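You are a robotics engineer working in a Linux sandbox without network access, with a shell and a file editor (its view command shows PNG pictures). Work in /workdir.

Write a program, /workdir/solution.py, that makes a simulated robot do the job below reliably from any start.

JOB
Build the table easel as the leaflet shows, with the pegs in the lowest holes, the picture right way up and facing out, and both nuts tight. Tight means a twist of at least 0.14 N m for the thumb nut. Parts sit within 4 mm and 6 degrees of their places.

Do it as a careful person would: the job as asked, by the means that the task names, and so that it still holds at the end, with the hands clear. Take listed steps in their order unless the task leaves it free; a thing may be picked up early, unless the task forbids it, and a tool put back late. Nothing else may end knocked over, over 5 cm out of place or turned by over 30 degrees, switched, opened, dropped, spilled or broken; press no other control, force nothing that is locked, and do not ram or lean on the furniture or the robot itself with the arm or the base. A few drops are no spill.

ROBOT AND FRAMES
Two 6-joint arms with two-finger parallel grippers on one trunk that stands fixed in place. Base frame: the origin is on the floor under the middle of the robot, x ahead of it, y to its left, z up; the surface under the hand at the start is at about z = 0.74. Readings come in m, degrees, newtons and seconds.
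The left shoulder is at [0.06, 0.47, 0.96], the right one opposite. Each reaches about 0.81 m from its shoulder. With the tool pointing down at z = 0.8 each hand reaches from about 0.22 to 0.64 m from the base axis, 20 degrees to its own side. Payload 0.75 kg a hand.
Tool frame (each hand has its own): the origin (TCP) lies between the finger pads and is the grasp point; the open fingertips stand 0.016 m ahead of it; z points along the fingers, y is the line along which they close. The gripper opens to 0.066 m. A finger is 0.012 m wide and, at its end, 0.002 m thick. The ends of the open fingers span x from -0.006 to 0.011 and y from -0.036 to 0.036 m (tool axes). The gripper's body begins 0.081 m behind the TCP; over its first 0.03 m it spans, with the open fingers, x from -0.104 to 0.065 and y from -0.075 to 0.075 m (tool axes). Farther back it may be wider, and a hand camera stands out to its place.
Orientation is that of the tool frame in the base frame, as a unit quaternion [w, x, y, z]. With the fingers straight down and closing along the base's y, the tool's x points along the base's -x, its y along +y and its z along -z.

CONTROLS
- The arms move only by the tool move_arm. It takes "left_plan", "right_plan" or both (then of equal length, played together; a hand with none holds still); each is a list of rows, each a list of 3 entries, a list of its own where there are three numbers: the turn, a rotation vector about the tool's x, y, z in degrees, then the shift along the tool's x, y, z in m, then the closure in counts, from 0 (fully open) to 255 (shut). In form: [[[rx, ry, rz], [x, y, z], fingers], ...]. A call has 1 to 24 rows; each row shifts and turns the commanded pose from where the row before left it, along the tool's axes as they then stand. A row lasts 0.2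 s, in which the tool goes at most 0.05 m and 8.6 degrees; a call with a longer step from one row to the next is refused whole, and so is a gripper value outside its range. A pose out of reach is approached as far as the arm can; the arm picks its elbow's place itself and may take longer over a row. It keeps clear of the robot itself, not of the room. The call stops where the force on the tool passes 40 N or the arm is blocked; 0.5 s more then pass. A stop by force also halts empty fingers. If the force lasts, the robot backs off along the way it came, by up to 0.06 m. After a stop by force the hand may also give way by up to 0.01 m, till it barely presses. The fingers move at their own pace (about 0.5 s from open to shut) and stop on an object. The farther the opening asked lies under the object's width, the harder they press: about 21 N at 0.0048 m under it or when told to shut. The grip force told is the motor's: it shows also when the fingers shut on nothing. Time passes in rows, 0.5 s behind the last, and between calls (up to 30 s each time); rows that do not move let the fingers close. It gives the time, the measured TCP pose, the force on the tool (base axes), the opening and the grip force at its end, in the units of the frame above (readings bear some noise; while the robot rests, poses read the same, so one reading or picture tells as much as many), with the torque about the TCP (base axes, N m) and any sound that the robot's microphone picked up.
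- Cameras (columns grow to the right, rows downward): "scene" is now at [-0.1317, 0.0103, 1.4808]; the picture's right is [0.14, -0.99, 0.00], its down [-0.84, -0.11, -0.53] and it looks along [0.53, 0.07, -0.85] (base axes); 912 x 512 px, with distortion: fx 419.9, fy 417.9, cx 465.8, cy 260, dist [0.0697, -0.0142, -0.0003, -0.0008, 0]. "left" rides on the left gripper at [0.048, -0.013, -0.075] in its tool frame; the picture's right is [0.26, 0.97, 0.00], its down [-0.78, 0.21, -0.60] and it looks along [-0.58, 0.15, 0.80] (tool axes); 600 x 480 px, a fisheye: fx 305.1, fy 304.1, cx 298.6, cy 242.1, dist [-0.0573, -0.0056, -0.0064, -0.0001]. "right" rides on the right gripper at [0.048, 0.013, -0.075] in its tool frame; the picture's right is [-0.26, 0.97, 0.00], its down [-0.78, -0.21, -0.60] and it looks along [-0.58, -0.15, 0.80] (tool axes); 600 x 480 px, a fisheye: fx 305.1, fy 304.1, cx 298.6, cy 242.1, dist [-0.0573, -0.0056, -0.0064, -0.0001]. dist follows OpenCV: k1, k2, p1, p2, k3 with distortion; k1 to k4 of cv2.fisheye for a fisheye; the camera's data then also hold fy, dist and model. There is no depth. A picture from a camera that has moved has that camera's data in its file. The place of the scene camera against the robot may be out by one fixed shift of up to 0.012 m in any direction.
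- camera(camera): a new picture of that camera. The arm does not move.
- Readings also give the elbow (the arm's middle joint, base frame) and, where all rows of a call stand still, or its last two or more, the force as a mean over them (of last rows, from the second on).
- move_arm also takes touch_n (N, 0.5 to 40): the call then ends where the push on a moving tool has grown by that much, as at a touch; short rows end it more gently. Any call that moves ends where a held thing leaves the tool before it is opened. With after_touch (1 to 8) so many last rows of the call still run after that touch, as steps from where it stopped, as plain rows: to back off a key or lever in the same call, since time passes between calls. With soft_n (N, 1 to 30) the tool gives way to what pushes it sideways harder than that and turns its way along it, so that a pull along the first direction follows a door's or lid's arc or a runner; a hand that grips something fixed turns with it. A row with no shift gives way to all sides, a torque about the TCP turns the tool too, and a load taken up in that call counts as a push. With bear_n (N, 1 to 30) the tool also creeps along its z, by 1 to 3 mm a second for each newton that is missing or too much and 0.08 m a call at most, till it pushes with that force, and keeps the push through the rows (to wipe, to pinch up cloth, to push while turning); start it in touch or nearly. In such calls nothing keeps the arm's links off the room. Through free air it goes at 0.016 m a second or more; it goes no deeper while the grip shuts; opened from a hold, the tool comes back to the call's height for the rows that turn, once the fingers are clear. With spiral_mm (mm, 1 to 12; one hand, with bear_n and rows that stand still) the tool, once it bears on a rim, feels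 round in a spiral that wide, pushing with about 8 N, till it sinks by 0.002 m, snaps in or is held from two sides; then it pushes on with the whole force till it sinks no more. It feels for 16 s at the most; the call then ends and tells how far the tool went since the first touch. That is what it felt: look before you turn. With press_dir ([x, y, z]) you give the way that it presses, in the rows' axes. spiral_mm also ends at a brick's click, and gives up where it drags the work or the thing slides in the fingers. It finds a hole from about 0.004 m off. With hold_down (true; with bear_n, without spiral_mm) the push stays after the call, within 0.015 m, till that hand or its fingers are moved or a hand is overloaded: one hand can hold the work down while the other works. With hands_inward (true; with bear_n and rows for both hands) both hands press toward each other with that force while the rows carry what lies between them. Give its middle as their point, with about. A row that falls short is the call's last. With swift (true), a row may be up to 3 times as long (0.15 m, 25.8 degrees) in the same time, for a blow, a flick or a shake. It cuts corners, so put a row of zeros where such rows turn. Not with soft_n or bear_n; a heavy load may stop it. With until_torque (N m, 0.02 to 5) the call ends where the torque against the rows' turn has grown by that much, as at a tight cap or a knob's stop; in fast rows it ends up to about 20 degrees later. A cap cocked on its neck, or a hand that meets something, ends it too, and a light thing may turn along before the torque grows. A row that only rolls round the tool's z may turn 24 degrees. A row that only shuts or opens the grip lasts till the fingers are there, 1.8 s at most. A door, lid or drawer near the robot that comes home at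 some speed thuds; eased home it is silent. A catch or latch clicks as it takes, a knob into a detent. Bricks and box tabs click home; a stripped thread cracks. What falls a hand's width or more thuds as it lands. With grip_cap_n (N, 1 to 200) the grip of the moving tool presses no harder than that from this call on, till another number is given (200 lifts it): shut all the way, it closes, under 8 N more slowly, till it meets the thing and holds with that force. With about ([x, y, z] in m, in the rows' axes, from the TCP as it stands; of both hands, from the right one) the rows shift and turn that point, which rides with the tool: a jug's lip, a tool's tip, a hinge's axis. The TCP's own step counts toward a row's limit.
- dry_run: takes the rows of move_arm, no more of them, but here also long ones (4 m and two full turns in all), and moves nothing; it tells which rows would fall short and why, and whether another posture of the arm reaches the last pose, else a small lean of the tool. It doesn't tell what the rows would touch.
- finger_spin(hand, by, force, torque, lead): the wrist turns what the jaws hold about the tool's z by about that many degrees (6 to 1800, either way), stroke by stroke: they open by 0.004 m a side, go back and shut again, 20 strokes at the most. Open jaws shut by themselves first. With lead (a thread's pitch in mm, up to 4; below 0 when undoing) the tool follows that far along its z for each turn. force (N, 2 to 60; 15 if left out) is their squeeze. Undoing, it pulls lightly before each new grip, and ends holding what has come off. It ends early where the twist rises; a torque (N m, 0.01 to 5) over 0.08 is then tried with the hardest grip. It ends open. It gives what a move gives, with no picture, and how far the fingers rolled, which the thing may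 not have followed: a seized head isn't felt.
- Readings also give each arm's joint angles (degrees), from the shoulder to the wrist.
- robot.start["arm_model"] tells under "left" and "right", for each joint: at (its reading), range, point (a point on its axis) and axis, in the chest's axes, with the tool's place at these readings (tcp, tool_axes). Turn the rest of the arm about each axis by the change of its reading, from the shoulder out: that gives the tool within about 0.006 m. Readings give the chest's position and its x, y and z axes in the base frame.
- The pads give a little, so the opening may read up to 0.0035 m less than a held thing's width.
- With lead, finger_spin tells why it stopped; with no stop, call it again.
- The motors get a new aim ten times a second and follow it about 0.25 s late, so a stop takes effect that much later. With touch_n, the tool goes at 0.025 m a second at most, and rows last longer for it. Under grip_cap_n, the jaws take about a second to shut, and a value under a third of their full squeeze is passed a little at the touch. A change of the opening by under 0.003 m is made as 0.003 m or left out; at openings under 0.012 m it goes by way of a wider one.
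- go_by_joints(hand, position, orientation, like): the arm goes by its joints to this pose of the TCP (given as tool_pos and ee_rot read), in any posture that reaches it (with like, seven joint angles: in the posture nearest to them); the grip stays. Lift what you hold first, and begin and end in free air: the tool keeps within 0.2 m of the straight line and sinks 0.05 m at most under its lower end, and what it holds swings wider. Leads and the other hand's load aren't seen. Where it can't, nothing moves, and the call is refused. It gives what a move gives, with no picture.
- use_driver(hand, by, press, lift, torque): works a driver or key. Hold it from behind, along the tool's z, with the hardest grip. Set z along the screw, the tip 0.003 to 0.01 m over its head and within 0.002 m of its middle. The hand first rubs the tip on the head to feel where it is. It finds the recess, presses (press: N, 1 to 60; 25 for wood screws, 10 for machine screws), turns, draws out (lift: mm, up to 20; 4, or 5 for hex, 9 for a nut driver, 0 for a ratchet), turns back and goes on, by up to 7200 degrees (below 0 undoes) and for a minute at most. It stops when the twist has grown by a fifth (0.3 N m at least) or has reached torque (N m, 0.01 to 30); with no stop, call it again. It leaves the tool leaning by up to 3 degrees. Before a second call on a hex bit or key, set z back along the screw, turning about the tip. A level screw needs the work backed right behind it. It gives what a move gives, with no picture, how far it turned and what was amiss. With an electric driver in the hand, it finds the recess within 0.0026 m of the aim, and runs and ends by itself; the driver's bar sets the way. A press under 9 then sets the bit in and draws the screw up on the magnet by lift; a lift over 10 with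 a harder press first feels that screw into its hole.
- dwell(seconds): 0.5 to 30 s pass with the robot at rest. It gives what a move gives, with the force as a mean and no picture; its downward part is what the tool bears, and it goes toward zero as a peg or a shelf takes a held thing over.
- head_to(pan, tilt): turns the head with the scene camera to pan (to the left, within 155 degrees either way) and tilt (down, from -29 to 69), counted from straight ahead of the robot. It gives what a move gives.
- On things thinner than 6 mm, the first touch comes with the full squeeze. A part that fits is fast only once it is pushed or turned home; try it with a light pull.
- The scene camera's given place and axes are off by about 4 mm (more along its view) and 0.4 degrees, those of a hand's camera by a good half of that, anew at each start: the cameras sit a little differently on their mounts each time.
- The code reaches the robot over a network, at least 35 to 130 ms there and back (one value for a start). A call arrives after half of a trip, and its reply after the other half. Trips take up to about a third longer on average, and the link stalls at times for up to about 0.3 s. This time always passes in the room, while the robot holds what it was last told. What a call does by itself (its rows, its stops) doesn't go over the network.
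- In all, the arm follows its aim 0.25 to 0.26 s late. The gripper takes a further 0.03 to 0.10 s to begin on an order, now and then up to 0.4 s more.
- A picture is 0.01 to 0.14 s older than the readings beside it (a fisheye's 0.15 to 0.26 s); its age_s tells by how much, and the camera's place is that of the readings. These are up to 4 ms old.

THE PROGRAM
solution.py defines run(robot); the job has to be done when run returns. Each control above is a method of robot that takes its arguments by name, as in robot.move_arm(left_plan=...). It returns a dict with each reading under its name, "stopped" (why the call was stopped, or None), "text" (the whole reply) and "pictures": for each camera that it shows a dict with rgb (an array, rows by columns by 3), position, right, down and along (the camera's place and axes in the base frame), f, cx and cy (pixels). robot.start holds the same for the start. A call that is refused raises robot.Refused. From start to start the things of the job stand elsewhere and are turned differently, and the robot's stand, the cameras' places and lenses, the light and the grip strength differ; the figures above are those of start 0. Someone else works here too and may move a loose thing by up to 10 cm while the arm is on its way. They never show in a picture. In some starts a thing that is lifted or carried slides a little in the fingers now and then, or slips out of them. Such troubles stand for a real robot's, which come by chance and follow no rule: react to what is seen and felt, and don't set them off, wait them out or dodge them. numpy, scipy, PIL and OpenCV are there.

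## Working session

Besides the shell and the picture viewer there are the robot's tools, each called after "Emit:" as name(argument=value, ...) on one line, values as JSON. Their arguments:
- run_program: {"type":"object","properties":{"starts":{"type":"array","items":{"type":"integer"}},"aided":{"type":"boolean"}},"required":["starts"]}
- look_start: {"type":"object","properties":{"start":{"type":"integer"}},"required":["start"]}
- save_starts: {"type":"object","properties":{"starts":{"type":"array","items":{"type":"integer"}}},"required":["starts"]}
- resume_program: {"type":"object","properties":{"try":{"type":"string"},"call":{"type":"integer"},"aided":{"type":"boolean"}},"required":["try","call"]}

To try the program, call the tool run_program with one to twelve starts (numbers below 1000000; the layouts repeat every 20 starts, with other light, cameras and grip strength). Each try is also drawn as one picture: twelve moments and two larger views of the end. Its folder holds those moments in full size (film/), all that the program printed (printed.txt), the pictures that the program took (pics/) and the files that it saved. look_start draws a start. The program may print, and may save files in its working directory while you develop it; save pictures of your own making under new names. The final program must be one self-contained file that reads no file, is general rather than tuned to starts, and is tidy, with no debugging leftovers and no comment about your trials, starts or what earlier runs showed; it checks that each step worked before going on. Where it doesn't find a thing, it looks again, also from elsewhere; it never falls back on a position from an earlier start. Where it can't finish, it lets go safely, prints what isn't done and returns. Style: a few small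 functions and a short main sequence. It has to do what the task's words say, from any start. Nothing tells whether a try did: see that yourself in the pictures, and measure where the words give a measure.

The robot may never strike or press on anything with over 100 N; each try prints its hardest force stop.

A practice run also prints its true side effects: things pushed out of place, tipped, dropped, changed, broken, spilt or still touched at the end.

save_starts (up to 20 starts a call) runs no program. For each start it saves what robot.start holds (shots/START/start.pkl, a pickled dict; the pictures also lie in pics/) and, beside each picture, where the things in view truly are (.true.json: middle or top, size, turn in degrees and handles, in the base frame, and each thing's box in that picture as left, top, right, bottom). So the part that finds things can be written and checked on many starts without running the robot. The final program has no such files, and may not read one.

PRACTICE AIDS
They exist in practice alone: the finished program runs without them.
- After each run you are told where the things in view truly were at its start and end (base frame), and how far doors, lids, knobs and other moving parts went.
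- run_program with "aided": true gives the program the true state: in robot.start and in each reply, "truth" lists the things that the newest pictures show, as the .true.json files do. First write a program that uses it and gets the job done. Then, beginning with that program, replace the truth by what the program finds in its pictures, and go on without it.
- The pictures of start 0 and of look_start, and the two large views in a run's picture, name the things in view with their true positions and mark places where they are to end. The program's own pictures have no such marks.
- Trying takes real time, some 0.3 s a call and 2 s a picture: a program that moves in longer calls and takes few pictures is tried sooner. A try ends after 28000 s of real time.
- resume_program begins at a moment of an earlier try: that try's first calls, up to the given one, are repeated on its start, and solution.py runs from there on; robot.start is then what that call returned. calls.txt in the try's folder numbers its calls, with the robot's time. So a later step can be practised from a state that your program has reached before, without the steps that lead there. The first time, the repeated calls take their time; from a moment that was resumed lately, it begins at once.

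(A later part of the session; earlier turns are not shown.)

```bash
cd /workdir/src; cat a_geo.py b_shapes.py
```

```text
"""Builds the table easel with two arms.

Lengths are in mm and angles in degrees. Every part, link and camera is a Frame whose pose is
refined by matching its model's edges to the pictures; this also calibrates the arms.
"""
from collections import namedtuple
from contextlib import suppress
from functools import cached_property
from itertools import groupby, product

import cv2
import numpy as np
from scipy.spatial import ConvexHull
from scipy.spatial.transform import Rotation

inv, norm = np.linalg.inv, np.linalg.norm
X, Y, Z = np.eye(3)
RAD = np.pi / 180
rng = np.random.default_rng(0)


class Trouble(Exception):
    """A step did not work."""


# ---------------------------------------------------------------- geometry

def pose(shift=(0, 0, 0), spin=(0, 0, 0)):
    T = np.eye(4)
    T[:3, :3] = cv2.Rodrigues(np.asarray(spin, float) * RAD)[0]
    T[:3, 3] = shift
    return T


def turn(spin):
    return pose(spin=spin)


def spin_of(T):
    return Rotation.from_matrix(T[:3, :3]).as_rotvec() / RAD


def at(T, points):
    return np.asarray(points, float) @ T[:3, :3].T + T[:3, 3]


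def unit(v):
    return v / norm(v, axis=-1, keepdims=True)


def aimed(origin, z, y):
    """The pose at origin with this z axis and a y axis as near as can be to the given one."""
    T = pose(origin)
    z = unit(np.asarray(z, float))
    x = unit(np.cross(y, z))
    T[:3, :3] = np.c_[x, np.cross(z, x), z]
    return T


def line(A, B, pace):
    """Poses on the straight way from A to B, at most pace mm (or half as many degrees) apart."""
    spin, shift = spin_of(inv(A) @ B), B[:3, 3] - A[:3, 3]
    n = int(max(norm(shift), 2 * norm(spin)) / pace) + 1
    return [pose(shift * k / n) @ A @ turn(spin * k / n) for k in range(1, n + 1)]


# ---------------------------------------------------------------- kinematics

LINKS = [((0, 0, 0), Z), ((0, 0, 0), Y), ((59.55, 0, 300), Y), ((0, 0, 300), Z), ((0, 0, 0), Y), ((0, 0, 199.7), Z)]
LOW, HIGH = np.array([[-120, -60, 8, -168, 10, -168], [120, 66, 150, 168, 121, 168]], float)


def chain(shoulder, q):
    """The poses of an arm's six links; the last is the tool."""
    poses = [shoulder]
    for (offset, axis), angle in zip(LINKS, q):
        poses.append(poses[-1] @ pose(offset, axis * angle))
    return poses[1:]


def jacobian(poses, point):
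    """How a point of the tool shifts, and how the tool turns, with each joint."""
    axes = np.array([T[:3, :3] @ axis for T, (_, axis) in zip(poses, LINKS)])
    return np.cross(axes, [point - T[:3, 3] for T in poses]).T * RAD, axes.T


def inverse(T):
    """Joint angles (elbow up, wrist unflipped) for a tool pose in the shoulder's frame, or None."""
    (upper, _), (fore, _), (hand, _) = LINKS[2], LINKS[3], LINKS[5]
    wrist, a, b = T[:3, 3] - hand[2] * T[:3, 2], norm(upper), fore[2]
    cosine = (wrist @ wrist - a * a - b * b) / (2 * a * b)
    if abs(cosine) > 1:
        return None
    bend, crank = np.arccos(cosine), np.arctan2(upper[0], upper[2])
    lean = np.arctan2(np.hypot(*wrist[:2]), wrist[2]) - np.arctan2(b * np.sin(bend), a + b * cosine)
    q = np.array([np.arctan2(wrist[1], wrist[0]), lean - crank, bend + crank]) / RAD
    R = (turn(Z * q[0]) @ turn(Y * (q[1] + q[2]))).T @ T
    wrist = np.arctan2([R[1, 2], np.hypot(R[0, 2], R[1, 2]), R[2, 1]], [R[0, 2], R[2, 2], -R[2, 0]])
    return np.r_[q, wrist / RAD]


# ---------------------------------------------------------------- shapes

def box(x, y, z):
    return np.array(list(product(x, y, z)), float)


def ring(radius, z, n=24):
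    angle = (np.arange(n) + 0.5) * 2 * np.pi / n
    return np.c_[radius * np.cos(angle), radius * np.sin(angle), np.full(n, z)]


def drum(radius, z0, z1, n=24):
    return np.vstack([ring(radius, z0, n), ring(radius, z1, n)])


def square(side, z):
    return ring(side / 2 ** 0.5, z, 4)


def pair(points, y=60):
    return [points + Y * y, points - Y * y]


class Shape:
    """Convex solids and the outlines of their holes, sampled along the edges. Of a black shape only the contour shows."""

    def __init__(self, solids, holes=(), spacing=3.0, black=False):
        self.solids, self.black, edges = [], black, []
        for corners in solids:
            hull = ConvexHull(corners)
            self.solids.append(np.unique(hull.equations.round(4), axis=0))
            for f, g in ((f, g) for f, row in enumerate(hull.neighbors) for g in row if g > f):
                ends = corners[np.intersect1d(hull.simplices[f], hull.simplices[g])]
                if hull.equations[f, :3] @ hull.equations[g, :3] < 0.999:
                    edges.append((*ends, *hull.equations[[f, g], :3], 0))
        for rim in holes:
            normal = unit(np.cross(rim[1] - rim[0], rim[2] - rim[1]))
            edges += [(a, b, normal, normal, 1) for a, b in zip(rim, np.roll(rim, 1, 0))]
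        samples = []
        for a, b, left, right, hole in edges:
            n = max(1, round(norm(b - a) * (1 + hole) / spacing))
            samples += [(a + (b - a) * (k + 0.5) / n, unit(b - a), left, right, X * hole) for k in range(n)]
        self.points, self.along, self.left, self.right, hole = np.array(samples).transpose(1, 0, 2)
        self.hole = hole[:, 0] > 0
        self.rounded = ((self.left * self.right).sum(1) > 0.8) & ~self.hole | black
        self.bare = sum((self.points @ s[:, :3].T + s[:, 3]).max(1) < 0.2 for s in self.solids) == 1
        self.corners = np.vstack(solids)
        self.probes = np.vstack([self.points[::2], self.corners])
        self.middle = (self.corners.min(0) + self.corners.max(0)) / 2

    def outline(self, eye):
        """Which samples lie on an edge that faces the eye."""
        sight = unit(eye - self.points)
        a, b = (sight * self.left).sum(1), (sight * self.right).sum(1)
        return self.bare & np.where(self.rounded, a * b < 0, np.maximum(a, b) > 0.02 + 0.23 * self.hole)


def finger(side, levels):
    """A piece of a finger from its cross sections (z, x range, y range)."""
    return np.vstack([box(x, np.multiply(y, side), [z]) for z, x, y in levels])


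BEAM = pose((16.3, 0, 51.4), Y * 8)
MORTISE_DEPTH, PEG_HOLE, SHOULDER, STUD_TIP = 37.1, 66.8, 250.4, 272.0
BASE = Shape(pair(box((-115, 115), (-10, 10), (0, 29.3)), 100.2)
             + [box((-110, -50), (-90.2, 90.2), (2, 20.7)), box((85.6, 110), (-90.2, 90.2), (4.5, 23.4)),
                at(BEAM, box((-20, 20), (-90.2, 90.2), (-45.5, 0)))],
             [ring(23.4, 20.7) - X * 80] + [at(BEAM, rim) for rim in pair(square(16.9, 0))])
UPRIGHT = Shape([np.vstack([square(16, 0), square(16, 238.4), square(9.6, SHOULDER)]), drum(2.9, SHOULDER, STUD_TIP, 12)],
                [at(pose(Z * (PEG_HOLE + 25 * k), Y * face), ring(3.2, 8, 12)) for k in range(3) for face in (90, -90)])
PEG = Shape([np.vstack([drum(7.2, 0, 18), drum(8, 0.8, 17.2)]), np.vstack([drum(2.95, -24.2, 0, 12), ring(2.15, -25, 12)])],
            spacing=2, black=True)
LEDGE = Shape([box((-36.8, 16.2), (-105, 105), (0, 16)), box((-36.8, -30.4), (-105, 105), (16, 25))],
              pair(square(17.5, 16)) + pair(square(17.5, 0)[::-1]))
CLAMP = Shape([box((-33, 16), (-85, 85), (0, 13.5)), box((-33, -27), (-85, 85), (-6.5, 0))],
              pair(square(17.5, 13.5)) + pair(square(17.5, 0)[::-1]))
RAIL = Shape([box((-11, 11), (-80, 80), (0, 12))], pair(ring(4.2, 12, 12)) + pair(ring(4.2, 0, 12)[::-1]))
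CANVAS = Shape([box((-7.5, 7.5), (-89, 89), (0, 127))])
NUT = Shape([drum(13.9, 5, 15), drum(8.1, 0, 5)], [ring(3.25, 15, 12), ring(3.25, 0, 12)[::-1]], spacing=2)
POT = Shape([np.vstack([ring(21.1, 0), ring(23.3, 46)])])
BOARD = Shape([box((-160, 160), (-400, 400), (-9, 0)), box((37, 53), (265, 365), (0.5, 40))]
              + [box((x - 6, x + 6), (145, 235), (0.5, 12)) for x in (60, -80)]
              + [box((x - 3.8, x + 3.8), (-325, -205), (0.5, 14)) for x in (112.3, 137.7)]
              + [rest - Y * 265 for rest in pair(box((45.7, 74.3), (-6, 6), (0.5, 9)), 35)], spacing=5)
TIP, KNUCKLE = (16.4, (-1.4, 9.1), (0, 0.6)), (-38, (-20.2, 19.7), (5.1, 25.3))
FINGERS = [Shape([finger(side, [TIP, KNUCKLE])]) for side in (1, -1)]
KNUCKLES = [Shape([finger(side, [KNUCKLE, (-46, (-24, 27), (5, 28)), (-60, (-26, 29), (6, 28))]),
                   finger(side, [(-60, (-18, 20), (5.5, 26)), (-74, (-18, 20), (5.5, 26))])], spacing=8) for side in (1, -1)]
PALM = Shape([box((-24, 27), (-76, 76), (-106, -74)), drum(38, -232, -106, 8),
              np.vstack([box([-90], (-28, 28), [-91]), box([-108], (-28, 28), (-108, -125)),
                         box((-75, -25), (-28, 28), [-142]), box([-25], (-28, 28), [-106])])], spacing=10)
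STALK = Shape([box((27, 64), (-11, 11), (-94, -68))], spacing=8)
UPPER_ARM = Shape([box((-30, 60), (-30, 30), (0, 320))], spacing=20)
FOREARM = Shape([box((-28, 28), (-32, 32), (0, 300))], spacing=15)
```

```bash
cd /workdir/src; cat c_see.py d_move.py
```

```text
# ---------------------------------------------------------------- estimation

BLURS = (6, 3.5, 2, 1.2)


class Frame:
    """A pose relative to a parent. All frames share one vector of errors and its covariance."""
    every, error, cov = [], np.zeros(0), np.zeros((0, 0))

    def __init__(self, parent, nominal, sigma=0, shape=None):
        self.slot, self.shape = slice(len(Frame.error), len(Frame.error) + 6), shape
        Frame.every.append(self)
        Frame.error, Frame.cov = np.pad(Frame.error, (0, 6)), np.pad(Frame.cov, (0, 6))
        self.put(parent, nominal, sigma)

    def put(self, parent, nominal, sigma):
        self.parent, self.nominal = parent, nominal
        self.forget(0, sigma)

    def lay(self, parent, nominal, sigma):
        """The same, with sigma along the parent's axes and about the shape's middle."""
        self.put(parent, nominal, 0)
        back, middle = nominal[:3, :3].T, self.shape.middle
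        root = np.block([[back, np.cross(middle, back.T).T * RAD], [np.zeros((3, 3)), back]]) * sigma
        Frame.cov[self.slot, self.slot] = root @ root.T

    def rebase(self):
        """Takes the present estimate as the nominal pose."""
        self.nominal = self.nominal @ self.offset
        Frame.error[self.slot] = 0

    def forget(self, kept, sigma=0):
        """Keeps only this share of what is known about the frame's error."""
        kept = np.ones(6) * kept
        Frame.error[self.slot] *= kept
        Frame.cov[self.slot] *= kept[:, None]
        Frame.cov[:, self.slot] *= kept
        self.loosen(np.sqrt(1 - kept ** 2) * sigma)

    def loosen(self, sigma):
        Frame.cov[self.slot, self.slot] += np.diag(np.ones(6) * np.square(sigma))

    @property
    def offset(self):
        return pose(*Frame.error[self.slot].reshape(2, 3))

    @property
    def T(self):
        return (self.parent.T if self.parent else np.eye(4)) @ self.nominal @ self.offset

    def lever(self):
        """The frame's shift (at the world's origin) and spin for a unit of each error."""
        lever = self.parent.lever() if self.parent else np.zeros((6, len(Frame.error)))
        R, origin = self.T[:3, :3], self.T[:3, 3]
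        lever[:, self.slot] = np.block([[R, np.cross(origin, R.T).T * RAD], [np.zeros((3, 3)), R]])
        return lever


def planes(placed):
    """The faces of (shape, pose) pairs in the world, and where each solid's faces begin."""
    solids = [faces @ inv(T) for shape, T in placed for faces in shape.solids]
    return np.vstack(solids).astype(np.float32), np.cumsum([0] + [len(s) for s in solids[:-1]])


def hidden(points, eye, faces, starts):
    """Which points have a solid between them and the eye."""
    a = (faces @ np.r_[eye, 1] + 0.4)[:, None].astype(np.float32)
    b = faces[:, :3] @ points.T.astype(np.float32) + faces[:, 3:] + 0.4
    crossing = a / (a - b + 1e-9)
    enter = np.maximum.reduceat(np.where(a > 0, np.where(b < 0, crossing, 2), 0), starts)
    leave = np.minimum.reduceat(np.where((a <= 0) & (b > 0), crossing, 1), starts)
    return (enter < leave).any(0)


def camera_pose(picture):
    return aimed(np.multiply(picture["position"], 1000), picture["along"], picture["down"])


class View:
    """A picture, with the camera that took it and the robot's links that may block it."""

    def __init__(self, picture, eye, blockers):
        self.picture, self.eye, self.blockers, self.fixed = picture, eye, blockers, None
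        self.size = np.array(picture["rgb"].shape[1::-1])

    @cached_property
    def image(self):
        return cv2.GaussianBlur((self.picture["rgb"].astype(np.float32) / 255) ** 1.8, (0, 0), 0.7)

    @cached_property
    def ridges(self):
        """For each blur and each of eight directions, how much stronger the edges are than around them."""
        gx, gy = (cv2.Sobel(self.image ** 0.6, -1, *order) / 8 for order in ((1, 0), (0, 1)))
        xx, xy, yy = (np.einsum("ijk,ijk->ij", a, b) for a, b in ((gx, gx), (gx, gy), (gy, gy)))
        angles, maps = np.arange(8, dtype=np.float32) * np.pi / 8, {}
        rises = [np.sqrt(abs(xx * c * c + 2 * xy * c * s + yy * s * s)) for c, s in zip(np.cos(angles), np.sin(angles))]
        for blur in BLURS:
            smooth = [cv2.GaussianBlur(250 * rise / (rise + 0.03), (0, 0), blur) for rise in rises]
            maps[blur] = np.stack([(m - cv2.blur(m, (int(5 * blur) * 2 + 1,) * 2)).clip(-127, 127).astype(np.int8) for m in smooth])
        return maps

    def fix(self):
        """Keeps the view usable after the arms have moved."""
        self.fixed = self.eye.T, [(link.shape, link.T) for link in self.blockers]
        return self

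    @property
    def T(self):
        return self.fixed[0] if self.fixed else self.eye.T

    def project(self, points):
        p, (x, y, z) = self.picture, np.moveaxis(at(inv(self.T), points), -1, 0)
        d, r = p["dist"], np.hypot(x, y) + 1e-9
        angle = np.minimum(np.arctan2(r, z), 1.3)
        if p.get("model") == "fisheye":
            scale = angle * np.polyval([*d[::-1], 1], angle ** 2) / r
        else:
            scale = np.tan(angle) * np.polyval([d[4], d[1], d[0], 1], np.tan(angle) ** 2) / r
        return np.stack([p["f"] * x * scale + p["cx"], p["fy"] * y * scale + p["cy"]], -1)

    def shows(self, points, others):
        """Which points are in the picture and not hidden by the robot or the other (shape, pose) pairs."""
        pixels, T = self.project(points), self.T
        ok = ((pixels > 4) & (pixels < self.size - 5)).all(1) & (unit(points - T[:3, 3]) @ T[:3, 2] > 0.55)
        links = self.fixed[1] if self.fixed else [(link.shape, link.T) for link in self.blockers]
        ok[ok] = ~hidden(points[ok], T[:3, 3], *planes(links + others))
        return ok

    def edges(self, bodies, scene):
        """For each body in view, the indices of its visible edge samples. A black one does not show before the robot."""
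        others, found = [(body.shape, body.T) for body in scene], {}
        facing = [np.flatnonzero(body.shape.outline(at(inv(body.T), self.T[:3, 3]))) for body in bodies]
        shown = self.shows(np.vstack([at(b.T, b.shape.points[k]) for b, k in zip(bodies, facing)]), others)
        for body, k, ok in zip(bodies, facing, np.split(shown, np.cumsum([len(k) for k in facing]))):
            if body.shape.black:
                ok &= self.shows(1.6 * at(body.T, body.shape.points[k]) - 0.6 * self.T[:3, 3], [])
            if ok.sum() > 4:
                found[body] = k[ok]
        return found

    def predict(self, body, k):
        """Pixels of edge samples, the edges' normals, and how the pixels move with the errors."""
        T = body.T
        points = at(T, body.shape.points[k])
        pixels = self.project(points)
        slope = np.stack([self.project(points + 0.01 * axis) - pixels for axis in (X, Y, Z)], 2) * 100
        normals = unit(np.einsum("nij,nj->ni", slope, body.shape.along[k] @ T[:3, :3].T))[:, ::-1] * (1, -1)
        lever = body.lever() - (0 if self.fixed else self.eye.lever())
        return pixels, normals, np.concatenate([slope, np.cross(points[:, None], slope) * RAD], 2), lever

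    def nearest_edges(self, pixels, normals, reach):
        """How far along each normal the nearest edge lies, and how clear it is (0 to 1)."""
        across, colours = np.arange(-reach - 1.5, reach + 2)[:, None] * normals[:, None], 0
        for aside in (-1.2, 0, 1.2):
            spots = ((pixels + aside * normals[:, ::-1] * (1, -1))[:, None] + across).astype(np.float32)
            colours = colours + cv2.remap(self.image, spots, None, cv2.INTER_LINEAR, borderMode=cv2.BORDER_REPLICATE) / 3
        rise = norm(np.diff(colours, axis=1), axis=2)
        a, b, c = rise[:, :-2], rise[:, 1:-1], rise[:, 2:]
        offset = np.arange(-reach, reach + 1) + np.clip(0.5 * (a - c) / np.minimum(a - 2 * b + c, -1e-6), -0.5, 0.5)
        contrast = b / (colours[:, 1:-2] + colours[:, 2:-1] + 0.01).mean(2) ** 0.45
        clear = np.where((b >= a) & (b > c) & (contrast > 0.013), contrast / (contrast + 0.045), 0)
        best = np.arange(len(pixels)), (clear * np.exp(-(offset / reach) ** 2)).argmax(1)
        return offset[best], clear[best]

    def edge_strength(self, pixels, normals, blur):
        """How much the edges across these normals stand out at these pixels."""
        direction = np.rint(np.arctan2(normals[..., 1], normals[..., 0]) / np.pi * 8).astype(int) % 8
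        u, v = (np.rint(pixels[..., k].clip(0, self.size[k] - 1)).astype(np.int16) for k in (0, 1))
        return self.ridges[blur][direction, v, u]


def search(views, bodies, scene):
    """Sets the errors to the random draw that best lays the bodies' edges on those in the pictures."""
    prior, basis = Frame.error.copy(), None
    for blur in BLURS + BLURS[-1:]:
        samples = []
        for view in views:
            found = view.edges(bodies, scene)
            share = 350 / len(views) / max(1, sum(map(len, found.values())))
            for body, k in found.items():
                pixels, normals, slope, lever = view.predict(body, rng.permutation(k)[:int(len(k) * share) + 1])
                samples.append((view, pixels, normals, slope @ lever))
        if not samples:
            return
        if basis is None:
            variance, axes = np.linalg.eigh(Frame.cov)
            root, motion = axes * np.sqrt(variance.clip(0)), np.vstack([s[3] for s in samples])
            _, spread, axes = np.linalg.svd(np.vstack(motion @ root) / len(motion) ** 0.5, full_matrices=False)
            if spread[0] < 1.2:
                return
            basis, spread = root @ axes[spread > 0.4].T, spread[spread > 0.4]
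            draws, best = np.zeros((1, len(spread))), 0
        if blur > 2 and blur > spread[0]:
            continue
        jitter = 1.1 if len(draws) == 1 else np.minimum(0.4, 1.3 * blur / spread) * rng.uniform(0.2, 1, (2000, 1))
        noise = rng.normal(size=(8000 if len(draws) == 1 else 2000, len(spread))) * jitter
        draws = np.vstack([draws, draws[rng.integers(len(draws), size=len(noise))] + noise])
        steps = (draws - best).astype(np.float32)
        score = sum(view.edge_strength(np.float32(pixels) + np.tensordot(steps, np.float32(motion @ basis), (1, 2)), normals, blur).sum(1)
                    for view, pixels, normals, motion in samples)
        draws = draws[np.argsort(0.004 * score.max() * (draws ** 2).sum(1) - score)[:20]]
        best = draws[0]
        Frame.error = prior + basis @ best


def fit(views, bodies, scene):
    """Updates all frames from the pictures. Gives each body's share of matched edges and their number."""
    prior = Frame.error.copy()
    search(views, bodies, scene)
    for reach in (4, 3, 2, 2):
        info, pull, tally = 0 * Frame.cov, 0 * prior, {body: np.zeros(2) for body in bodies}
        for view in views:
            for body, k in view.edges(bodies, scene).items():
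                pixels, normals, slope, lever = view.predict(body, k)
                miss, clear = view.nearest_edges(pixels, normals, reach)
                matched = (abs(miss) < reach / 2) & (clear > 0)
                tally[body] += matched.sum(), len(k)
                weight = clear / (1 + (3 * miss / reach) ** 2) * (matched.mean() > 0.3)
                weight *= min(1, 30 / (weight.sum() + 1e-9)) / (reach / 4) ** 2
                rows = np.einsum("ni,nij->nj", normals, slope)
                info += lever.T @ (rows.T * weight @ rows) @ lever
                pull += lever.T @ (rows.T @ (weight * miss))
        cov = np.linalg.solve(np.eye(len(prior)) + Frame.cov @ info, Frame.cov)
        Frame.error = prior + cov @ (pull + info @ (Frame.error - prior))
    Frame.cov = (cov + cov.T) / 2
    return {body: (hits / max(n, 1), n) for body, (hits, n) in tally.items()}


def refit(views, bodies, scene, doubts):
    """Fits bodies whose frames may have moved by these sigmas or, if that fits clearly better, by some times more.
    Gives their matched share; a poor match changes nothing."""
    start, results = (Frame.error.copy(), Frame.cov.copy()), []
    for scale in (1, 3, 8):
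        Frame.error, Frame.cov = map(np.copy, start)
        for frame, sigma in doubts:
            frame.loosen(np.multiply(sigma, scale))
        prior = Frame.error.copy(), Frame.cov.copy()
        shares, counts = np.transpose(list(fit(views, bodies, scene).values()))
        share = (shares @ counts + 6) / (counts.sum() + 10)
        if scale == 1 or share > 0.68:
            results.append((share - 0.04 * scale ** 0.5, share, (Frame.error, Frame.cov) if share > 0.45 else prior))
        if share > 0.76 or not doubts:
            break
    _, share, (Frame.error, Frame.cov) = max(results, key=lambda result: result[0])
    return share
# ---------------------------------------------------------------- the arms

WOBBLE = (0.6, 0.6, 0.6, 0.12, 0.12, 0.12)
SWING = np.array([9, 9, 7, 4, 5, 3])
OPEN, PAD = 66.0, np.array([3.8, 0, 16.4])


class Obstacles:
    """A snapshot of (shape, pose) pairs to keep clear of."""

    def __init__(self, placed):
        self.faces, self.starts = planes(placed)
        self.points = np.vstack([at(T, shape.probes) for shape, T in placed]).astype(np.float32)

    def gap(self, placed):
        """The least distance to these (shape, pose) pairs, up to 30 mm."""
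        points = np.vstack([at(T, shape.probes) for shape, T in placed]).astype(np.float32)
        near = self.points[((self.points > points.min(0) - 30) & (self.points < points.max(0) + 30)).all(1)]
        return min(np.maximum.reduceat(faces[:, :3] @ spots.T + faces[:, 3:], starts).min(initial=30)
                   for spots, (faces, starts) in ((points, (self.faces, self.starts)), (near, planes(placed))))


def slack(q):
    """How many degrees the joints are from their limits and the palm from the forearm. A straight elbow is unsteady."""
    return min((q - LOW).min(), (HIGH - q).min(), HIGH[4] + 25 * np.cos(q[5] * RAD) - q[4], (q[2] - 14) / 5)


class Arm:
    def __init__(self, cell, name, side):
        self.cell, self.name, self.side = cell, name, side
        self.mount = pose((60, 470 * side, 960))
        self.links = [Frame(None, self.mount, (5, 5, 2, 0.1, 0.1, 0))]
        for (_, axis), sigma, shape in zip(LINKS, (1.5, 0.8, 0.8, 4, 2, 2), (None, UPPER_ARM, FOREARM, None, None, None)):
            self.links.append(Frame(self.links[-1], pose(), np.r_[0, 0, 0, axis * sigma], shape))
        self.hand = Frame(self.links[-1], pose(), WOBBLE, PALM)
        self.jaws = [Frame(self.hand, pose(), 0, shape) for shape in FINGERS + KNUCKLES]
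        self.bulk = [self.links[2], self.links[3], self.hand] + self.jaws
        self.q, self.held, self.opening, self.trim = np.zeros(6), None, OPEN, np.zeros((2, 6))
        self.strained = False
        self.read(cell.robot.start)
        seat = inv(self.hand.T) @ camera_pose(cell.robot.start["pictures"][name])
        self.eye = Frame(self.hand, seat, (2.5, 2.5, 2.5, 0.25, 0.25, 0.25))
        self.clasp = Frame(self.hand, pose(PAD - Z * 5))
        self.stalk = Frame(self.hand, pose(Y * seat[1, 3]), 0, STALK)

    def read(self, reply):
        """Takes over the readings; the tool's position refines the rounded joint angles."""
        self.angles = reply[self.name + "_joint angles"]
        q = np.delete(self.angles, 2) * np.where([1, 0, 0, 1, 0, 1], -self.side, 1)
        poses = chain(self.mount, q)
        J, miss = jacobian(poses, poses[-1][:3, 3])[0], np.multiply(reply[self.name + "_tool_pos"], 1000) - poses[-1][:3, 3]
        q = q + J.T @ np.linalg.solve(J @ J.T + 20 * np.eye(3), miss)
        self.hand.forget(np.exp(-norm(q - self.q) / 40), WOBBLE)
        self.q, self.width = q, reply[self.name + "_grip_width"] * 1000
        self.torque = reply[self.name + "_wrist_torque"]
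        for link, (offset, axis), angle in zip(self.links[1:], LINKS, q):
            link.nominal = pose(offset, axis * angle)
        for jaw, side in zip(self.jaws, (1, -1, 1, -1)):
            jaw.nominal = pose(Y * side * self.width / 2)

    @property
    def bias(self):
        """What the joints' true angles have over their readings."""
        return np.array([Frame.error[link.slot][3:].sum() for link in self.links[1:]])

    def solve(self, T):
        """The joint readings at which the tool truly has this pose, or None."""
        q = inverse(inv(self.links[0].T) @ T @ inv(self.hand.offset))
        return None if q is None or slack(q - self.bias) < 0 else q - self.bias

    def tool(self, q):
        return chain(self.links[0].T, q + self.bias)[-1] @ self.hand.offset

    def grasper(self, T, width):
        """The (shape, pose) pairs of the hand at this pose and opening."""
        jaws = [(jaw.shape, T @ pose(Y * side * width / 2)) for jaw, side in zip(self.jaws, (1, -1, 1, -1))]
        return [(PALM, T), (STALK, T @ self.stalk.nominal)] + jaws

    def body(self, q, width, cargo=()):
        """The same with the forearm, at these readings, and with (shape, pose) pairs given in the tool's frame."""
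        poses = chain(self.links[0].T, q + self.bias)
        T = poses[-1] @ self.hand.offset
        return [(FOREARM, poses[2])] + self.grasper(T, width) + [(shape, T @ load) for shape, load in cargo]

    @property
    def load(self):
        """The held part's pose in the tool's frame."""
        return inv(self.hand.T) @ self.held.T

    @property
    def cargo(self):
        """The room that the held part takes up, given that it may pivot between the pads."""
        clasp = self.clasp.nominal
        return [(self.held.shape, clasp @ turn(Y * angle) @ inv(clasp) @ self.load) for angle in (-7, 7) if self.held]

    def lead(self, q, way):
        """How far the aim has to lie ahead of joints that move this way, for their sag and friction."""
        poses = chain(pose(), q * (0, 1, 1, 1, 1, 1))
        weight = 0.008 * poses[2][0, 3] + 0.011 * at(poses[5], -Z * 140)[0]
        sag = np.array([0, -0.15 * weight, -0.1, 0, 0, 0])
        friction = np.array([0.15, 0.15 + 0.17 * abs(weight), 0.4, 0.25, 0.25, 0.25])
        return sag + self.trim[0] + way * (friction + self.trim[1])

    def anchor(self):
        """Commands the present pose outright, so that the aim from which the rows count is known."""
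        T = chain(self.mount, self.q + self.lead(self.q, np.zeros(6)))[-1]
        position, (x, y, z, w) = T[:3, 3].round(1), Rotation.from_matrix(T[:3, :3]).as_quat().round(4)
        self.aim = pose(position, Rotation.from_quat([x, y, z, w]).as_rotvec() / RAD)
        with suppress(self.cell.robot.Refused):
            self.cell.note(self.cell.robot.go_by_joints(hand=self.name, position=(position / 1000).tolist(),
                                                        orientation=[w, x, y, z], like=self.angles))

    def rows_to(self, q, way):
        """Rows that bring the aim there; they are rounded as the robot rounds them."""
        goal, rows = chain(self.mount, q + self.lead(q, way))[-1], []
        step = inv(self.aim) @ goal
        for left in range(int(max(norm(step[:3, 3]) / 45, norm(spin_of(step)) / 8)) + 1, 0, -1):
            step = inv(self.aim) @ goal
            spin, shift = (spin_of(step) / left).round(2), (step[:3, 3] / left).round(1)
            self.aim = self.aim @ pose(shift, spin)
            rows.append([spin.tolist(), (shift / 1000).tolist(), self.closure])
        return rows

    @property
    def closure(self):
        return int(np.clip(round(255 * (1 - self.opening / OPEN)), 0, 255))

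    def send(self, rows, **options):
        for first in range(0, len(rows), 24):
            reply = {"stopped": "refused"}
            with suppress(self.cell.robot.Refused):
                reply = self.cell.note(self.cell.robot.move_arm(**{self.name + "_plan": rows[first:first + 24]}, **options))
            if reply["stopped"] or any(words in reply["text"] for words in ("now the measured", "out of reach")):
                self.aim = chain(self.mount, self.q)[-1]
                raise Trouble(f"the {self.name} arm fell short: {reply['stopped'] or 'out of reach'}")

    def drive(self, path, learn=False):
        """Follows joint waypoints, one for each row. With learn, the way is free and the miss trims the lead."""
        rows, last, way = [], self.q, np.zeros(6)
        for q in path:
            moving = abs(q - last) * SWING > 0.3
            new = np.where(moving, np.sign(q - last), way)
            if len(path) > 1 and new[1] != way[1]:
                rows += self.rows_to(last, new)
            last, way = np.where(moving, q, last), new
            rows += self.rows_to(last, way)
        self.strained = True
        self.send(rows)
        if learn:
            miss = np.clip(last - self.q, -0.6, 0.6) * 0.2
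            self.trim = np.clip(self.trim * 0.97 + [miss * abs(way), miss * way], -0.8, 0.8)

    def follow(self, poses, learn=False):
        path = [self.solve(T) for T in poses]
        if any(q is None for q in path):
            raise Trouble(f"the {self.name} arm does not reach")
        self.drive(path, learn)

    def slide(self, T, pace=8, learn=False):
        self.follow(line(self.hand.T, T, pace), learn)

    def nudge(self, T, point, learn=False):
        """A short move of this point of the tool. The shoulder sticks and slips, so the other joints stand in for it."""
        q = self.solve(T)
        if q is None or norm(at(T, point) - at(self.hand.T, point)) > 12:
            return self.slide(T, learn=learn)
        poses = chain(self.mount, q)
        shift, spin = jacobian(poses, at(poses[-1], point))
        J = np.vstack([shift, spin * 0.3])
        spared = np.insert(np.linalg.lstsq(np.delete(J, 1, 1), J[:, 1], rcond=None)[0], 1, -1) * (q[1] - self.q[1])
        self.drive([q + spared * (norm(spin @ spared) < 1 and abs(spared).max() < 3)], learn)

    def settle(self, T, point, within, tries=6):
        """Moves the tool through free air till this point of it is where the pose would have it."""
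        for _ in range(tries):
            if norm(at(self.hand.T, point) - at(T, point)) < within and norm(spin_of(inv(T) @ self.hand.T)) < 1.2:
                return
            self.nudge(T, point, learn=True)

    def press(self, point, way, depth):
        """Strains the soft joints, so that this point of the tool bears along way on what it touches."""
        poses = chain(self.mount, self.q)
        J = jacobian(poses, at(poses[-1], point))[0]
        self.drive([self.q + J.T @ way * depth / norm(J.T @ way) ** 2])

    def rest(self):
        """Takes the strain off the joints, so that they do not creep."""
        if self.strained:
            self.strained = False
            self.send(self.rows_to(self.q, np.zeros(6)))

    def grip(self, opening, force=200):
        self.opening = opening
        self.send([[[0, 0, 0], [0, 0, 0], self.closure]], grip_cap_n=force)

    def hold(self, part, grasp):
        """Takes the part as gripped. The pads centre and square it; only along them may it be off the planned grasp."""
        miss, self.held = inv(self.clasp.nominal) @ inv(self.hand.T) @ part.T @ grasp @ self.clasp.nominal, part
        self.clasp.forget(0, (0.3, 0.3, 0.3, 0.6, 0.3, 0.6))
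        part.put(self.clasp, pose(miss[:3, 3] * (1, 0, 1), spin_of(miss) * Y) @ inv(grasp @ self.clasp.nominal), 0)

    def route(self, goal):
        """Joint waypoints of a free way to the goal, from two random trees."""
        obstacles, cargo = self.cell.obstacles(self, self.held), self.cargo
        ends = [(q, obstacles.gap(self.body(q, self.width, cargo))) for q in (self.q, goal)]

        def free(a, b):
            for q in rng.permutation(np.linspace(a, b, int(norm((b - a) * SWING) / 14) + 2)[1:]):
                margin = min([16] + [gap - 2 + norm((q - end) * SWING) / 12 for end, gap in ends])
                if slack(q) < min(0, slack(self.q)) or obstacles.gap(self.body(q, self.width, cargo)) < margin:
                    return False
            return True

        trees, path = ([[self.q]], [[goal]]), [self.q, goal] if free(self.q, goal) else None
        for attempt in range(0 if path else 600):
            own, other = trees[attempt % 2], trees[1 - attempt % 2]
            stem = own[rng.integers(len(own))]
            q = stem[-1] + rng.random() * 0.5 * (other[0][0] - stem[-1]) + rng.normal((0, -40, -20, 0, 0, 0), 70) / SWING
            if free(stem[-1], q):
                own.append(stem + [q])
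                twig = min(other, key=lambda t: norm((t[-1] - q) * SWING))
                if free(q, twig[-1]):
                    path = (own[-1] + twig[::-1])[::-1 if attempt % 2 else 1]
                    break
        if not path:
            raise Trouble(f"no free way for the {self.name} arm")
        for k in range(len(path) - 2, 0, -1):
            if free(path[k - 1], path[k + 1]):
                del path[k]
        return path

    def travel(self, goal):
        if goal is None:
            raise Trouble(f"the {self.name} arm does not reach")
        path, pace = self.route(goal), 22 if self.held else 32
        self.drive([q for a, b in zip(path, path[1:]) for q in np.linspace(a, b, int(norm((b - a) * SWING) / pace) + 2)[1:]])
        self.drive([goal], learn=True)

    def visit(self, goals):
        """Goes to the first of these postures to which there is a way."""
        for goal in goals[:4]:
            with suppress(Trouble):
                return self.travel(goal)
```

```bash
cd /workdir/src; cat e_world.py f_find.py g_plan.py
```

```text
# ---------------------------------------------------------------- the work place

PLATFORM = Shape([box((-200, 182), (-700, 700), (600, 835))] + pair(drum(85, 836, 930, 8) + X * 60, 470), spacing=25)
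SURROUNDINGS = Shape([box((-200, 600), (-900, 700), (-60, -9)), box((205, 315), (-255, -115), (-9, 18)),
                      box((-200, 200), (-900, -470), (-9, 70)), box((-500, 600), (670, 800), (-9, 700)),
                      box((480, 600), (-900, 700), (-9, 700)), box((-100, 600), (-900, 700), (660, 700)),
                      np.vstack([box((180, 450), (-50, 520), [-9]), box((235, 450), (-50, 520), [265])])], spacing=25)
SNUG = (0.6, 0.6, 0.2, 0.2, 0.2, 0.3)


class Cell:
    """The robot and what it knows of the things before it."""

    def __init__(self, robot):
        self.robot, self.lenses = robot, robot.start["pictures"]
        self.left, self.right = self.arms = Arm(self, "left", 1), Arm(self, "right", -1)
        self.head = Frame(None, camera_pose(self.lenses["scene"]), (6, 6, 6, 0.35, 0.35, 0.35))
        self.platform = Frame(None, pose(), 0, PLATFORM)
        self.board = board = Frame(None, pose((420, 0, 749)), (70, 50, 1, 0, 0, 2), BOARD)
        self.base = Frame(board, pose(X * 30), SNUG, BASE)
        self.stand = Frame(self.base, BEAM @ pose(-Z * MORTISE_DEPTH))
        self.uprights = [Frame(board, pose((125, y, 20), -Y * 90), 0.3, UPRIGHT) for y in (165, 215)]
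        self.pegs = [Frame(board, pose((35.5, y, 27.8), -Y * 94), (0.4, 0.4, 0.6, 1, 1.5, 0), PEG) for y in (287, 343)]
        self.clamp = Frame(board, pose((-3.5, -265, 9.5)), SNUG, CLAMP)
        self.canvas = Frame(board, pose((125, -265, 0)), SNUG, CANVAS)
        self.scene = [board, self.base, self.clamp, self.canvas] + self.uprights + self.pegs
        self.ledge, self.rail, self.pot, *self.nuts = [
            Frame(board, pose((x, y, 0)), 0, shape)
            for shape, x, y in [(LEDGE, -100, -265), (RAIL, 60, -265), (POT, 0, 340)] + [(NUT, -50, 340)] * 2]
        self.taken_from, self.views = [], []

    def note(self, reply):
        for arm in self.arms:
            arm.read(reply)
        return reply

    @property
    def easel(self):
        return [part for part in self.scene if part.parent in (self.base, self.stand, *self.uprights)]

    @property
    def holder(self):
        return next((arm for arm in self.arms if arm.held), None)

    def other(self, arm):
        return self.right if arm is self.left else self.left

    def obstacles(self, arm, *ignored, also=()):
        """What this arm has to keep clear of; with no arm, only the things."""
        things = self.scene + [self.platform] + (self.other(arm).bulk + [self.other(arm).stalk] if arm else [])
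        return Obstacles([(t.shape, t.T) for t in things if t not in ignored] + [(SURROUNDINGS, self.board.T), *also])

    def view(self, arm=None):
        """A new picture from an arm's camera or from the head."""
        name = arm.name if arm else "scene"
        picture = self.robot.camera(camera=name)["pictures"][name]
        blockers = self.left.bulk + self.right.bulk + [a.stalk for a in self.arms if a is not arm] + [self.platform]
        return View(picture, arm.eye if arm else self.head, blockers)

    def look(self, arms, *groups):
        """Takes pictures with these arms; fits these (bodies, doubts) in turn, then all the other things."""
        for arm in arms:
            arm.rest()
        views = [self.view(arm) for arm in arms]
        shares = [refit(views, bodies, self.scene, doubts) for bodies, doubts in groups]
        fit(views, [b for b in self.scene if not any(b in bodies for bodies, _ in groups)], self.scene)
        self.views = [view.fix() for view in views]
        return shares

    def viewpoints(self, arm, point, distances, obstacles, margin, count, side=None):
        """Free postures from which the arm's camera has the point in the clear part of its picture, with their views."""
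        seat, found = inv(arm.hand.T) @ arm.eye.T, []
        side, spread = (Z * 0.4 + unit(arm.mount[:3, 3] - point) * 0.7, 0.8) if side is None else (side, 0.15)
        sight = inv(aimed(seat[:3, 3], (-0.33, -seat[1, 3] / 130, 0.94), Y))
        for _ in range(150 * count):
            back = unit(rng.normal(side, spread))
            q = arm.solve(aimed(point + back * rng.uniform(*distances), rng.normal(-back, 0.12), rng.normal(size=3)) @ sight)
            if back[2] > -0.1 and q is not None and slack(q) > 4 and obstacles.gap(arm.body(q, OPEN)) > margin:
                view = View(self.lenses[arm.name], None, None)
                view.fixed = arm.tool(q) @ seat, [p for p in arm.body(q, OPEN) if p[0] is not STALK] + [(b.shape, b.T) for b in self.other(arm).bulk]
                found.append((q, view))
                if len(found) == count:
                    break
        return found

    def park(self, arm):
        home = arm.solve(aimed((290, 490 * arm.side, 1010), (0.1, 0, -1), Y))
        if abs(arm.q - home).max() > 4:
            arm.travel(home)




# ---------------------------------------------------------------- finding things

FLAT = np.zeros(3)
RESTS = {LEDGE: [(FLAT, 0), (Y * 169, 18.8), (-Y * 90, 36.8)],
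         CLAMP: [(FLAT, 9.5), (Y * 7, 2.5), (Y * 180, 13.5), (-Y * 90, 33)],
         RAIL: [(FLAT, 0), (FLAT, 9), (Y * 90, 11)],
         CANVAS: [(FLAT, 0)],
         POT: [(FLAT, 0), (Y * 87, 21)],
         PEG: [(Y * 78.4, 7.8), (X * 180, 18)],
         NUT: [(FLAT, 0), (X * 180, 15), (Y * 90, 13.5)],
         UPRIGHT: [(spin, height) for spin in (Y * 90, np.full(3, 69.28)) for height in (8, 20)]}


def guesses(cell, shape, views, centre, reach):
    """Resting poses round the centre (in the board's frame), the likeliest first."""
    board, found, steps = cell.board.T, [], np.arange(-reach, reach + 1, 5.0)
    spots = np.array([(x, y, -9 * (abs(x) > 165 or abs(y) > 405)) for x in steps + centre[0] for y in steps + centre[1]])
    for spin, height in RESTS[shape]:
        round_ = shape in (POT, NUT, PEG) and not spin[1]
        for yaw in [0] if round_ else np.arange(0, 360, np.clip(500 / np.ptp(shape.corners, axis=0).max(), 4, 20)):
            T, score = pose(Z * height, Z * yaw) @ turn(spin), 0
            T = pose(-at(T, shape.middle) * (1, 1, 0)) @ T
            for view in views:
                k = np.flatnonzero(shape.outline(at(inv(board @ pose((*centre[:2], 0)) @ T), view.T[:3, 3])))
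                k = k[np.linspace(0, len(k) - 1, 40).astype(int)]
                points = at(board, at(T, shape.points[k]) + spots[:, None])
                pixels = view.project(points)
                along = view.project(points + shape.along[k] @ (board @ T)[:3, :3].T) - pixels
                score += view.edge_strength(pixels, along[..., ::-1] * (1, -1), 2).mean(1)
            found += [(score[k], pose(spots[k]) @ T) for k in np.argsort(-score)[:40 if round_ else 3]]
    return [T for _, T in sorted(found, key=lambda f: -f[0])]


def meadow(cell, views, T):
    """How much greener than its top the bottom of a canvas's front looks at this pose; a little if it does not show."""
    others, tints = [(body.shape, body.T) for body in cell.scene], []
    for heights in ((18, 26, 34), (93, 101, 109)):
        points = at(T, box([-7.7], range(-75, 76, 10), heights))
        colours = [view.picture["rgb"][int(v), int(u)] for view in views if unit(points[24] - view.T[:3, 3]) @ T[:3, 0] > 0.3
                   for u, v in view.project(points[view.shows(points, others)])]
        if len(colours) < 20:
            return 0.4
        tints.append(np.log(np.median(colours, 0) + 1) @ (-1, 2, -1))
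    return tints[0] - tints[1]


def orient_canvas(cell, views):
    """Tells the canvas's front and bottom by the meadow in its picture."""
    canvas = cell.canvas
    flips = [canvas.T @ flip for flip in (pose(), turn(Z * 180), pose(Z * 127, X * 180), pose(Z * 127, Y * 180))]
    log('meadow',[round(meadow(cell,views,T),2) for T in flips])
    T = max(flips, key=lambda T: meadow(cell, views, T) + 0.01 * (T[0, 0] + T[2, 2]))
    canvas.lay(cell.board, inv(cell.board.T) @ T, SNUG)


def locate(cell, part, views, centre, reach):
    """Tries to make out a part round the centre, lying flat or else tilted, and puts it in the scene."""
    shape, obstacles, tried, best = part.shape, cell.obstacles(None, cell.board), [], (0.66, None, None)
    tilt = 14 if shape in (POT, NUT, PEG) else 3
    for T in guesses(cell, shape, views, centre, reach):
        if len(tried) == 8:
            break
        alike = any(norm(at(T, shape.corners) - at(old, shape.corners), axis=1).max() < 12 for old in tried)
        taken = any(norm(at(other.T, other.shape.middle) - at(cell.board.T @ T, shape.middle)) < 18 for other in cell.scene[1:])
        if not alike and not taken and obstacles.gap([(shape, cell.board.T @ pose(Z * 4) @ T)]) > -5:
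            tried.append(T)
            for sigma, doubt in (((4, 4, 0.5, 0.5, 0.5, 3), 0), ((4, 4, 4, tilt, tilt, 3), 0.06)):
                part.lay(cell.board, T, sigma)
                share, count = fit(views, [part], cell.scene + [part])[part]
                if share * count / (count + 25) - doubt > best[0]:
                    best = share * count / (count + 25) - doubt, inv(cell.board.T) @ part.T, np.minimum(sigma, (1.5,) * 3 + (3, 3, 1))
    if best[1] is not None:
        part.lay(cell.board, *best[1:])
        fit(views, [part], cell.scene + [part])
        cell.scene.append(part)
        if part is cell.canvas:
            orient_canvas(cell, views)
    log('locate',names(cell)[part],round(best[0],2),six(inv(cell.board.T)@part.T))
    return part in cell.scene


def seek(cell, part, centre, reach):
    """Looks for a part round the centre from ever new sides."""
    if part in cell.scene:
        cell.scene.remove(part)
    point, views, last = at(cell.board.T, (*centre[:2], 0)), [], inv(cell.board.T) @ part.T
    arm = min((a for a in cell.arms if not a.held), key=lambda a: norm(a.mount[:3, 3] - point))
    spots = point + rng.uniform(-reach, reach, (300, 3)) * (1, 1, 0) + Z * 8
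    worth, others = np.exp(-(norm(spots - point, axis=1) / reach) ** 2), [(b.shape, b.T) for b in cell.scene]
    cell.park(cell.other(arm))
    arm.grip(OPEN)
    for _ in range(6):
        choice = cell.viewpoints(arm, rng.choice(spots, p=worth / worth.sum()), (190, 330), cell.obstacles(arm), 29, 25)
        ranked = sorted(choice, key=lambda c: -worth @ c[1].shows(spots, others) * (c[1].T[2, 3] > 900)
                        * min([norm(c[1].T[:3, 3] - view.T[:3, 3]) for view in views] + [120]))
        arm.visit([q for q, _ in ranked])
        cell.look([arm])
        views += cell.views
        worth = worth * np.where(views[-1].shows(spots, others), 0.5, 1)
        if len(views) > 1 and locate(cell, part, views[-3:], centre, reach):
            return
    part.put(cell.board, last, 0)
    raise Trouble("it is not to be found")


def calibrate(cell, arm):
    """Looks at the board from six unlike postures, which shows the arm's true geometry."""
    been, views = [], []
    for y, distances in zip((130, 200, 60, 300, 20, 260), [(330, 380)] * 2 + [(220, 320)] * 4):
        choice = cell.viewpoints(arm, at(cell.board.T, Y * y * arm.side), distances, cell.obstacles(arm), 29, 25)
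        ranked = sorted(choice, key=lambda c: -min([norm(c[0] - old) for old in been] + [60]) * (c[1].T[2, 2] < -0.4)
                        * sum(map(len, c[1].edges(cell.scene, cell.scene).values())) ** 0.5)
        arm.visit([q for q, _ in ranked])
        been.append(arm.q)
        cell.look([arm], (arm.jaws[:2], []))
        views += cell.views
    return views


def survey(cell):
    """Calibrates the arms and finds the parts that have no fixed place on the board."""
    fit([cell.view()], cell.scene, cell.scene)
    for arm in cell.arms:
        arm.anchor()
        cell.park(arm)
    loose = {cell.left: [(cell.pot, 150)] + [(nut, 130) for nut in cell.nuts], cell.right: [(cell.ledge, 70), (cell.rail, 70)]}
    for arm, parts in loose.items():
        views = calibrate(cell, arm)
        for part, reach in parts:
            centre = part.nominal[:3, 3]
            views.sort(key=lambda view: -unit(at(inv(view.T) @ cell.board.T, centre))[2])
            if not locate(cell, part, views[:4], centre, reach):
                with suppress(Trouble):
                    seek(cell, part, centre, reach)
        cell.park(arm)
    orient_canvas(cell, views)


# ---------------------------------------------------------------- planning

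Grasp = namedtuple("Grasp", "T width cost")
LIFT = Z * 40


def pinches(points, closing, toward, leans, width, reach, sides=(1, -1), cost=0):
    """Grasps as tool poses in a part's frame. The fingertips pass the point by reach; the middle is best."""
    return [Grasp(aimed(point, at(turn(closing * lean), toward), closing * side) @ pose(Z * reach - PAD), width,
                  cost + abs(point[1]) / 30) for point, lean, side in product(points, leans, sides)]


TILTS, SLANTS = np.r_[-75:76:15, -52, 52, -67, 67], (-30, 0, 30)
GRASPS = {
    UPRIGHT: [g for closing, toward, side in ((Y, X, -1), (X, Y, 1))
              for g in pinches([Z * 100, Z * 135], closing, toward, range(-45, 46, 15), 16, 5, [side])],
    PEG: pinches([Z * 11], Y, -Z, range(0, 91, 15), 16, 4) + pinches([-Z * 16], Y, Z, (0, 20, 40), 5.9, 4, cost=5),
    POT: pinches([Z * 34], Y, -Z, range(0, 61, 15), 45.5, 5) + pinches([Z * 30], Y, -Z, range(75, 121, 15), 45.5, 5, cost=2),
    NUT: pinches([Z * 11], Y, -Z, range(0, 91, 6), 27.5, 4) + pinches([Z * 8], Y, Z, range(0, 61, 20), 27.5, 3, cost=5),
    LEDGE: pinches(box([-10.3], range(-90, 91, 15), [9]), X, -Z, TILTS, 53, 3)
    + pinches(box([-10.3], (-45, 0, 45), [10]), unit(X - Z * 0.12), -Z - X * 0.12, [0], 53, 3, cost=3)
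    + pinches(box([-10.3], (-25, 25), [7]), X, Z, SLANTS, 53, 3, cost=8)
    + pinches(box([5], (-25, 25), [8]), Z, -X, SLANTS, 16, 4, cost=8),
    CLAMP: pinches(box([-8.5], range(-75, 76, 15), [7]), X, -Z, TILTS, 49, 3)
    + pinches(box([-8.5], (-25, 25), [6]), X, Z, SLANTS, 49, 3, cost=8)
    + pinches(box([5], (-25, 25), [6.75]), Z, -X, SLANTS, 13.5, 4, cost=8),
    RAIL: pinches(box([0], range(-70, 71, 14), [7]), X, -Z, TILTS, 22, 3) + pinches([Z * 6], Z, X, TILTS, 12, 4),
    CANVAS: pinches(box([0], (-80, -25, 0, 25, 80), [112]), X, -Z, TILTS, 15, 4)
    + pinches([Z * 15], X, Z, SLANTS, 15, 4, cost=8),
}
ROUND = [turn(Z * angle) for angle in range(0, 360, 15)]
ALIKE = {UPRIGHT: ROUND[::12], PEG: ROUND, POT: ROUND, NUT: ROUND, LEDGE: ROUND[:1], CLAMP: ROUND[:1], CANVAS: ROUND[:1],
         RAIL: ROUND[::12] + [T @ pose(Z * 12, X * 180) for T in ROUND[::12]]}


def best_turn(arm, obstacles, shape, grasp, T, way):
    """The cost of a grasp at a part that is at T and moves by way, and the cheapest of the part's symmetries."""
    options, best = [], (np.inf, None)
    for S in ALIKE[shape]:
        tool = T @ S @ grasp.T
        if arm.solve(tool) is not None:
            postures = [arm.solve(P) for P in (tool, tool @ pose(-Z * 35), pose(way / 2) @ tool, pose(way) @ tool)]
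            if all(q is not None for q in postures):
                options.append((40 / (min(map(slack, postures)) + 1), S, postures))
    for cost, S, postures in sorted(options, key=lambda option: option[0]):
        worst = 0
        for q in postures:
            if cost + worst < best[0]:
                body = arm.body(q, grasp.width + 9)
                bulk, jaws = obstacles.gap(body[:3]), obstacles.gap(body[3:])
                worst = max(worst, 50 / bulk + 10 / jaws if min(bulk / 2, jaws) > 1.5 else np.inf)
        if cost + worst < best[0]:
            best = cost + worst, S
    return best


def way_out(obstacles, part):
    """The straight move that frees a part: lengthwise if it sticks in or on something, else up."""
    axis = part.T[:3, 2]

    def gap(length):
        return obstacles.gap([(part.shape, pose(axis * length) @ part.T)])

    if gap(0) > -2 or (axis[2] < 0.9 and part.shape is not PEG):
        return LIFT
    return axis * next((length for length in range(32, 240, 8) if gap(length) > 5), 32)


def meeting(giver, taker, obstacles, shape, first, second):
    """The cost of passing a part between these two grasps, and the pose in the air where that is done."""
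    best = np.inf, None
    hands = Obstacles(giver.grasper(first.T, first.width + 12) + giver.grasper(first.T @ pose(-Z * 20), first.width + 12))
    gap = min(hands.gap(taker.grasper(second.T @ pose(-Z * back), second.width + 16)) for back in (0, 20))
    for _ in range(40 if gap > 3 else 0):
        wanted = [rng.normal((0.4, -0.8 * arm.side, -0.3), 0.35) for arm in (giver, taker)]
        spot, axes = rng.uniform((240, -130, 900), (460, 130, 1130)), [first.T[:3, 2], rng.normal(second.T[:3, 2], 0.2)]
        T = aimed(spot, np.subtract(*wanted), np.add(*wanted)) @ inv(aimed(first.T[:3, 3], np.subtract(*axes), np.add(*axes)))
        postures = [(arm, arm.solve(T @ grasp.T @ pose(-Z * back))) for arm, grasp in ((giver, first), (taker, second)) for back in (0, 40)]
        if all(q is not None for _, q in postures):
            cost = 60 / (min(slack(q) for _, q in postures) + 1) + 20 / gap
            if cost < best[0] and all(obstacles.gap(arm.body(q, OPEN) + [(shape, T)]) > 25 for arm, q in postures):
                best = cost, T
    return best


def plan(cell, part, goal, way):
    """How to get a part to its goal: an (arm, grasp), or two of them and the pose where the part is passed."""
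    shape, obstacles, picks, places = part.shape, cell.obstacles(None, part), {}, {}
    holder = cell.holder
    if holder:
        picks[holder, None] = grasp = Grasp(inv(holder.load), holder.width, 0)
        cost, S = best_turn(holder, obstacles, shape, grasp, goal, way)
        if S is not None:
            return cost, [(holder, grasp)], None
    for arm, (k, grasp) in product(cell.arms, enumerate(GRASPS[shape])):
        cost, S = (0, None) if holder else best_turn(arm, obstacles, shape, grasp, part.T, way_out(obstacles, part))
        if S is not None:
            picks[arm, k] = Grasp(S @ grasp.T, grasp.width, cost + grasp.cost)
        cost, S = best_turn(arm, obstacles, shape, grasp, goal, way)
        if S is not None:
            places[arm, k] = grasp._replace(cost=cost + grasp.cost)
    plans = [(grasp.cost + places[key].cost, [(key[0], grasp)], None) for key, grasp in picks.items() if key in places]
    passes = [(first.cost + second.cost + 8 + rng.random(), giver, first, taker, second._replace(T=S @ second.T))
              for ((giver, _), first), ((taker, _), second) in product(picks.items(), places.items())
              if giver is not taker for S in ALIKE[shape] * (4 if holder else 1)]
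    for tried, (cost, giver, first, taker, second) in enumerate(sorted(passes, key=lambda option: option[0])[:3000]):
        if plans and (tried > 300 or cost > min(option[0] for option in plans)):
            break
        extra, T = meeting(giver, taker, obstacles, shape, first, second)
        if T is not None:
            plans.append((cost + extra, [(giver, first), (taker, second)], T))
    if not plans:
        raise Trouble("no grasp serves")
    return min(plans, key=lambda option: option[0])
```

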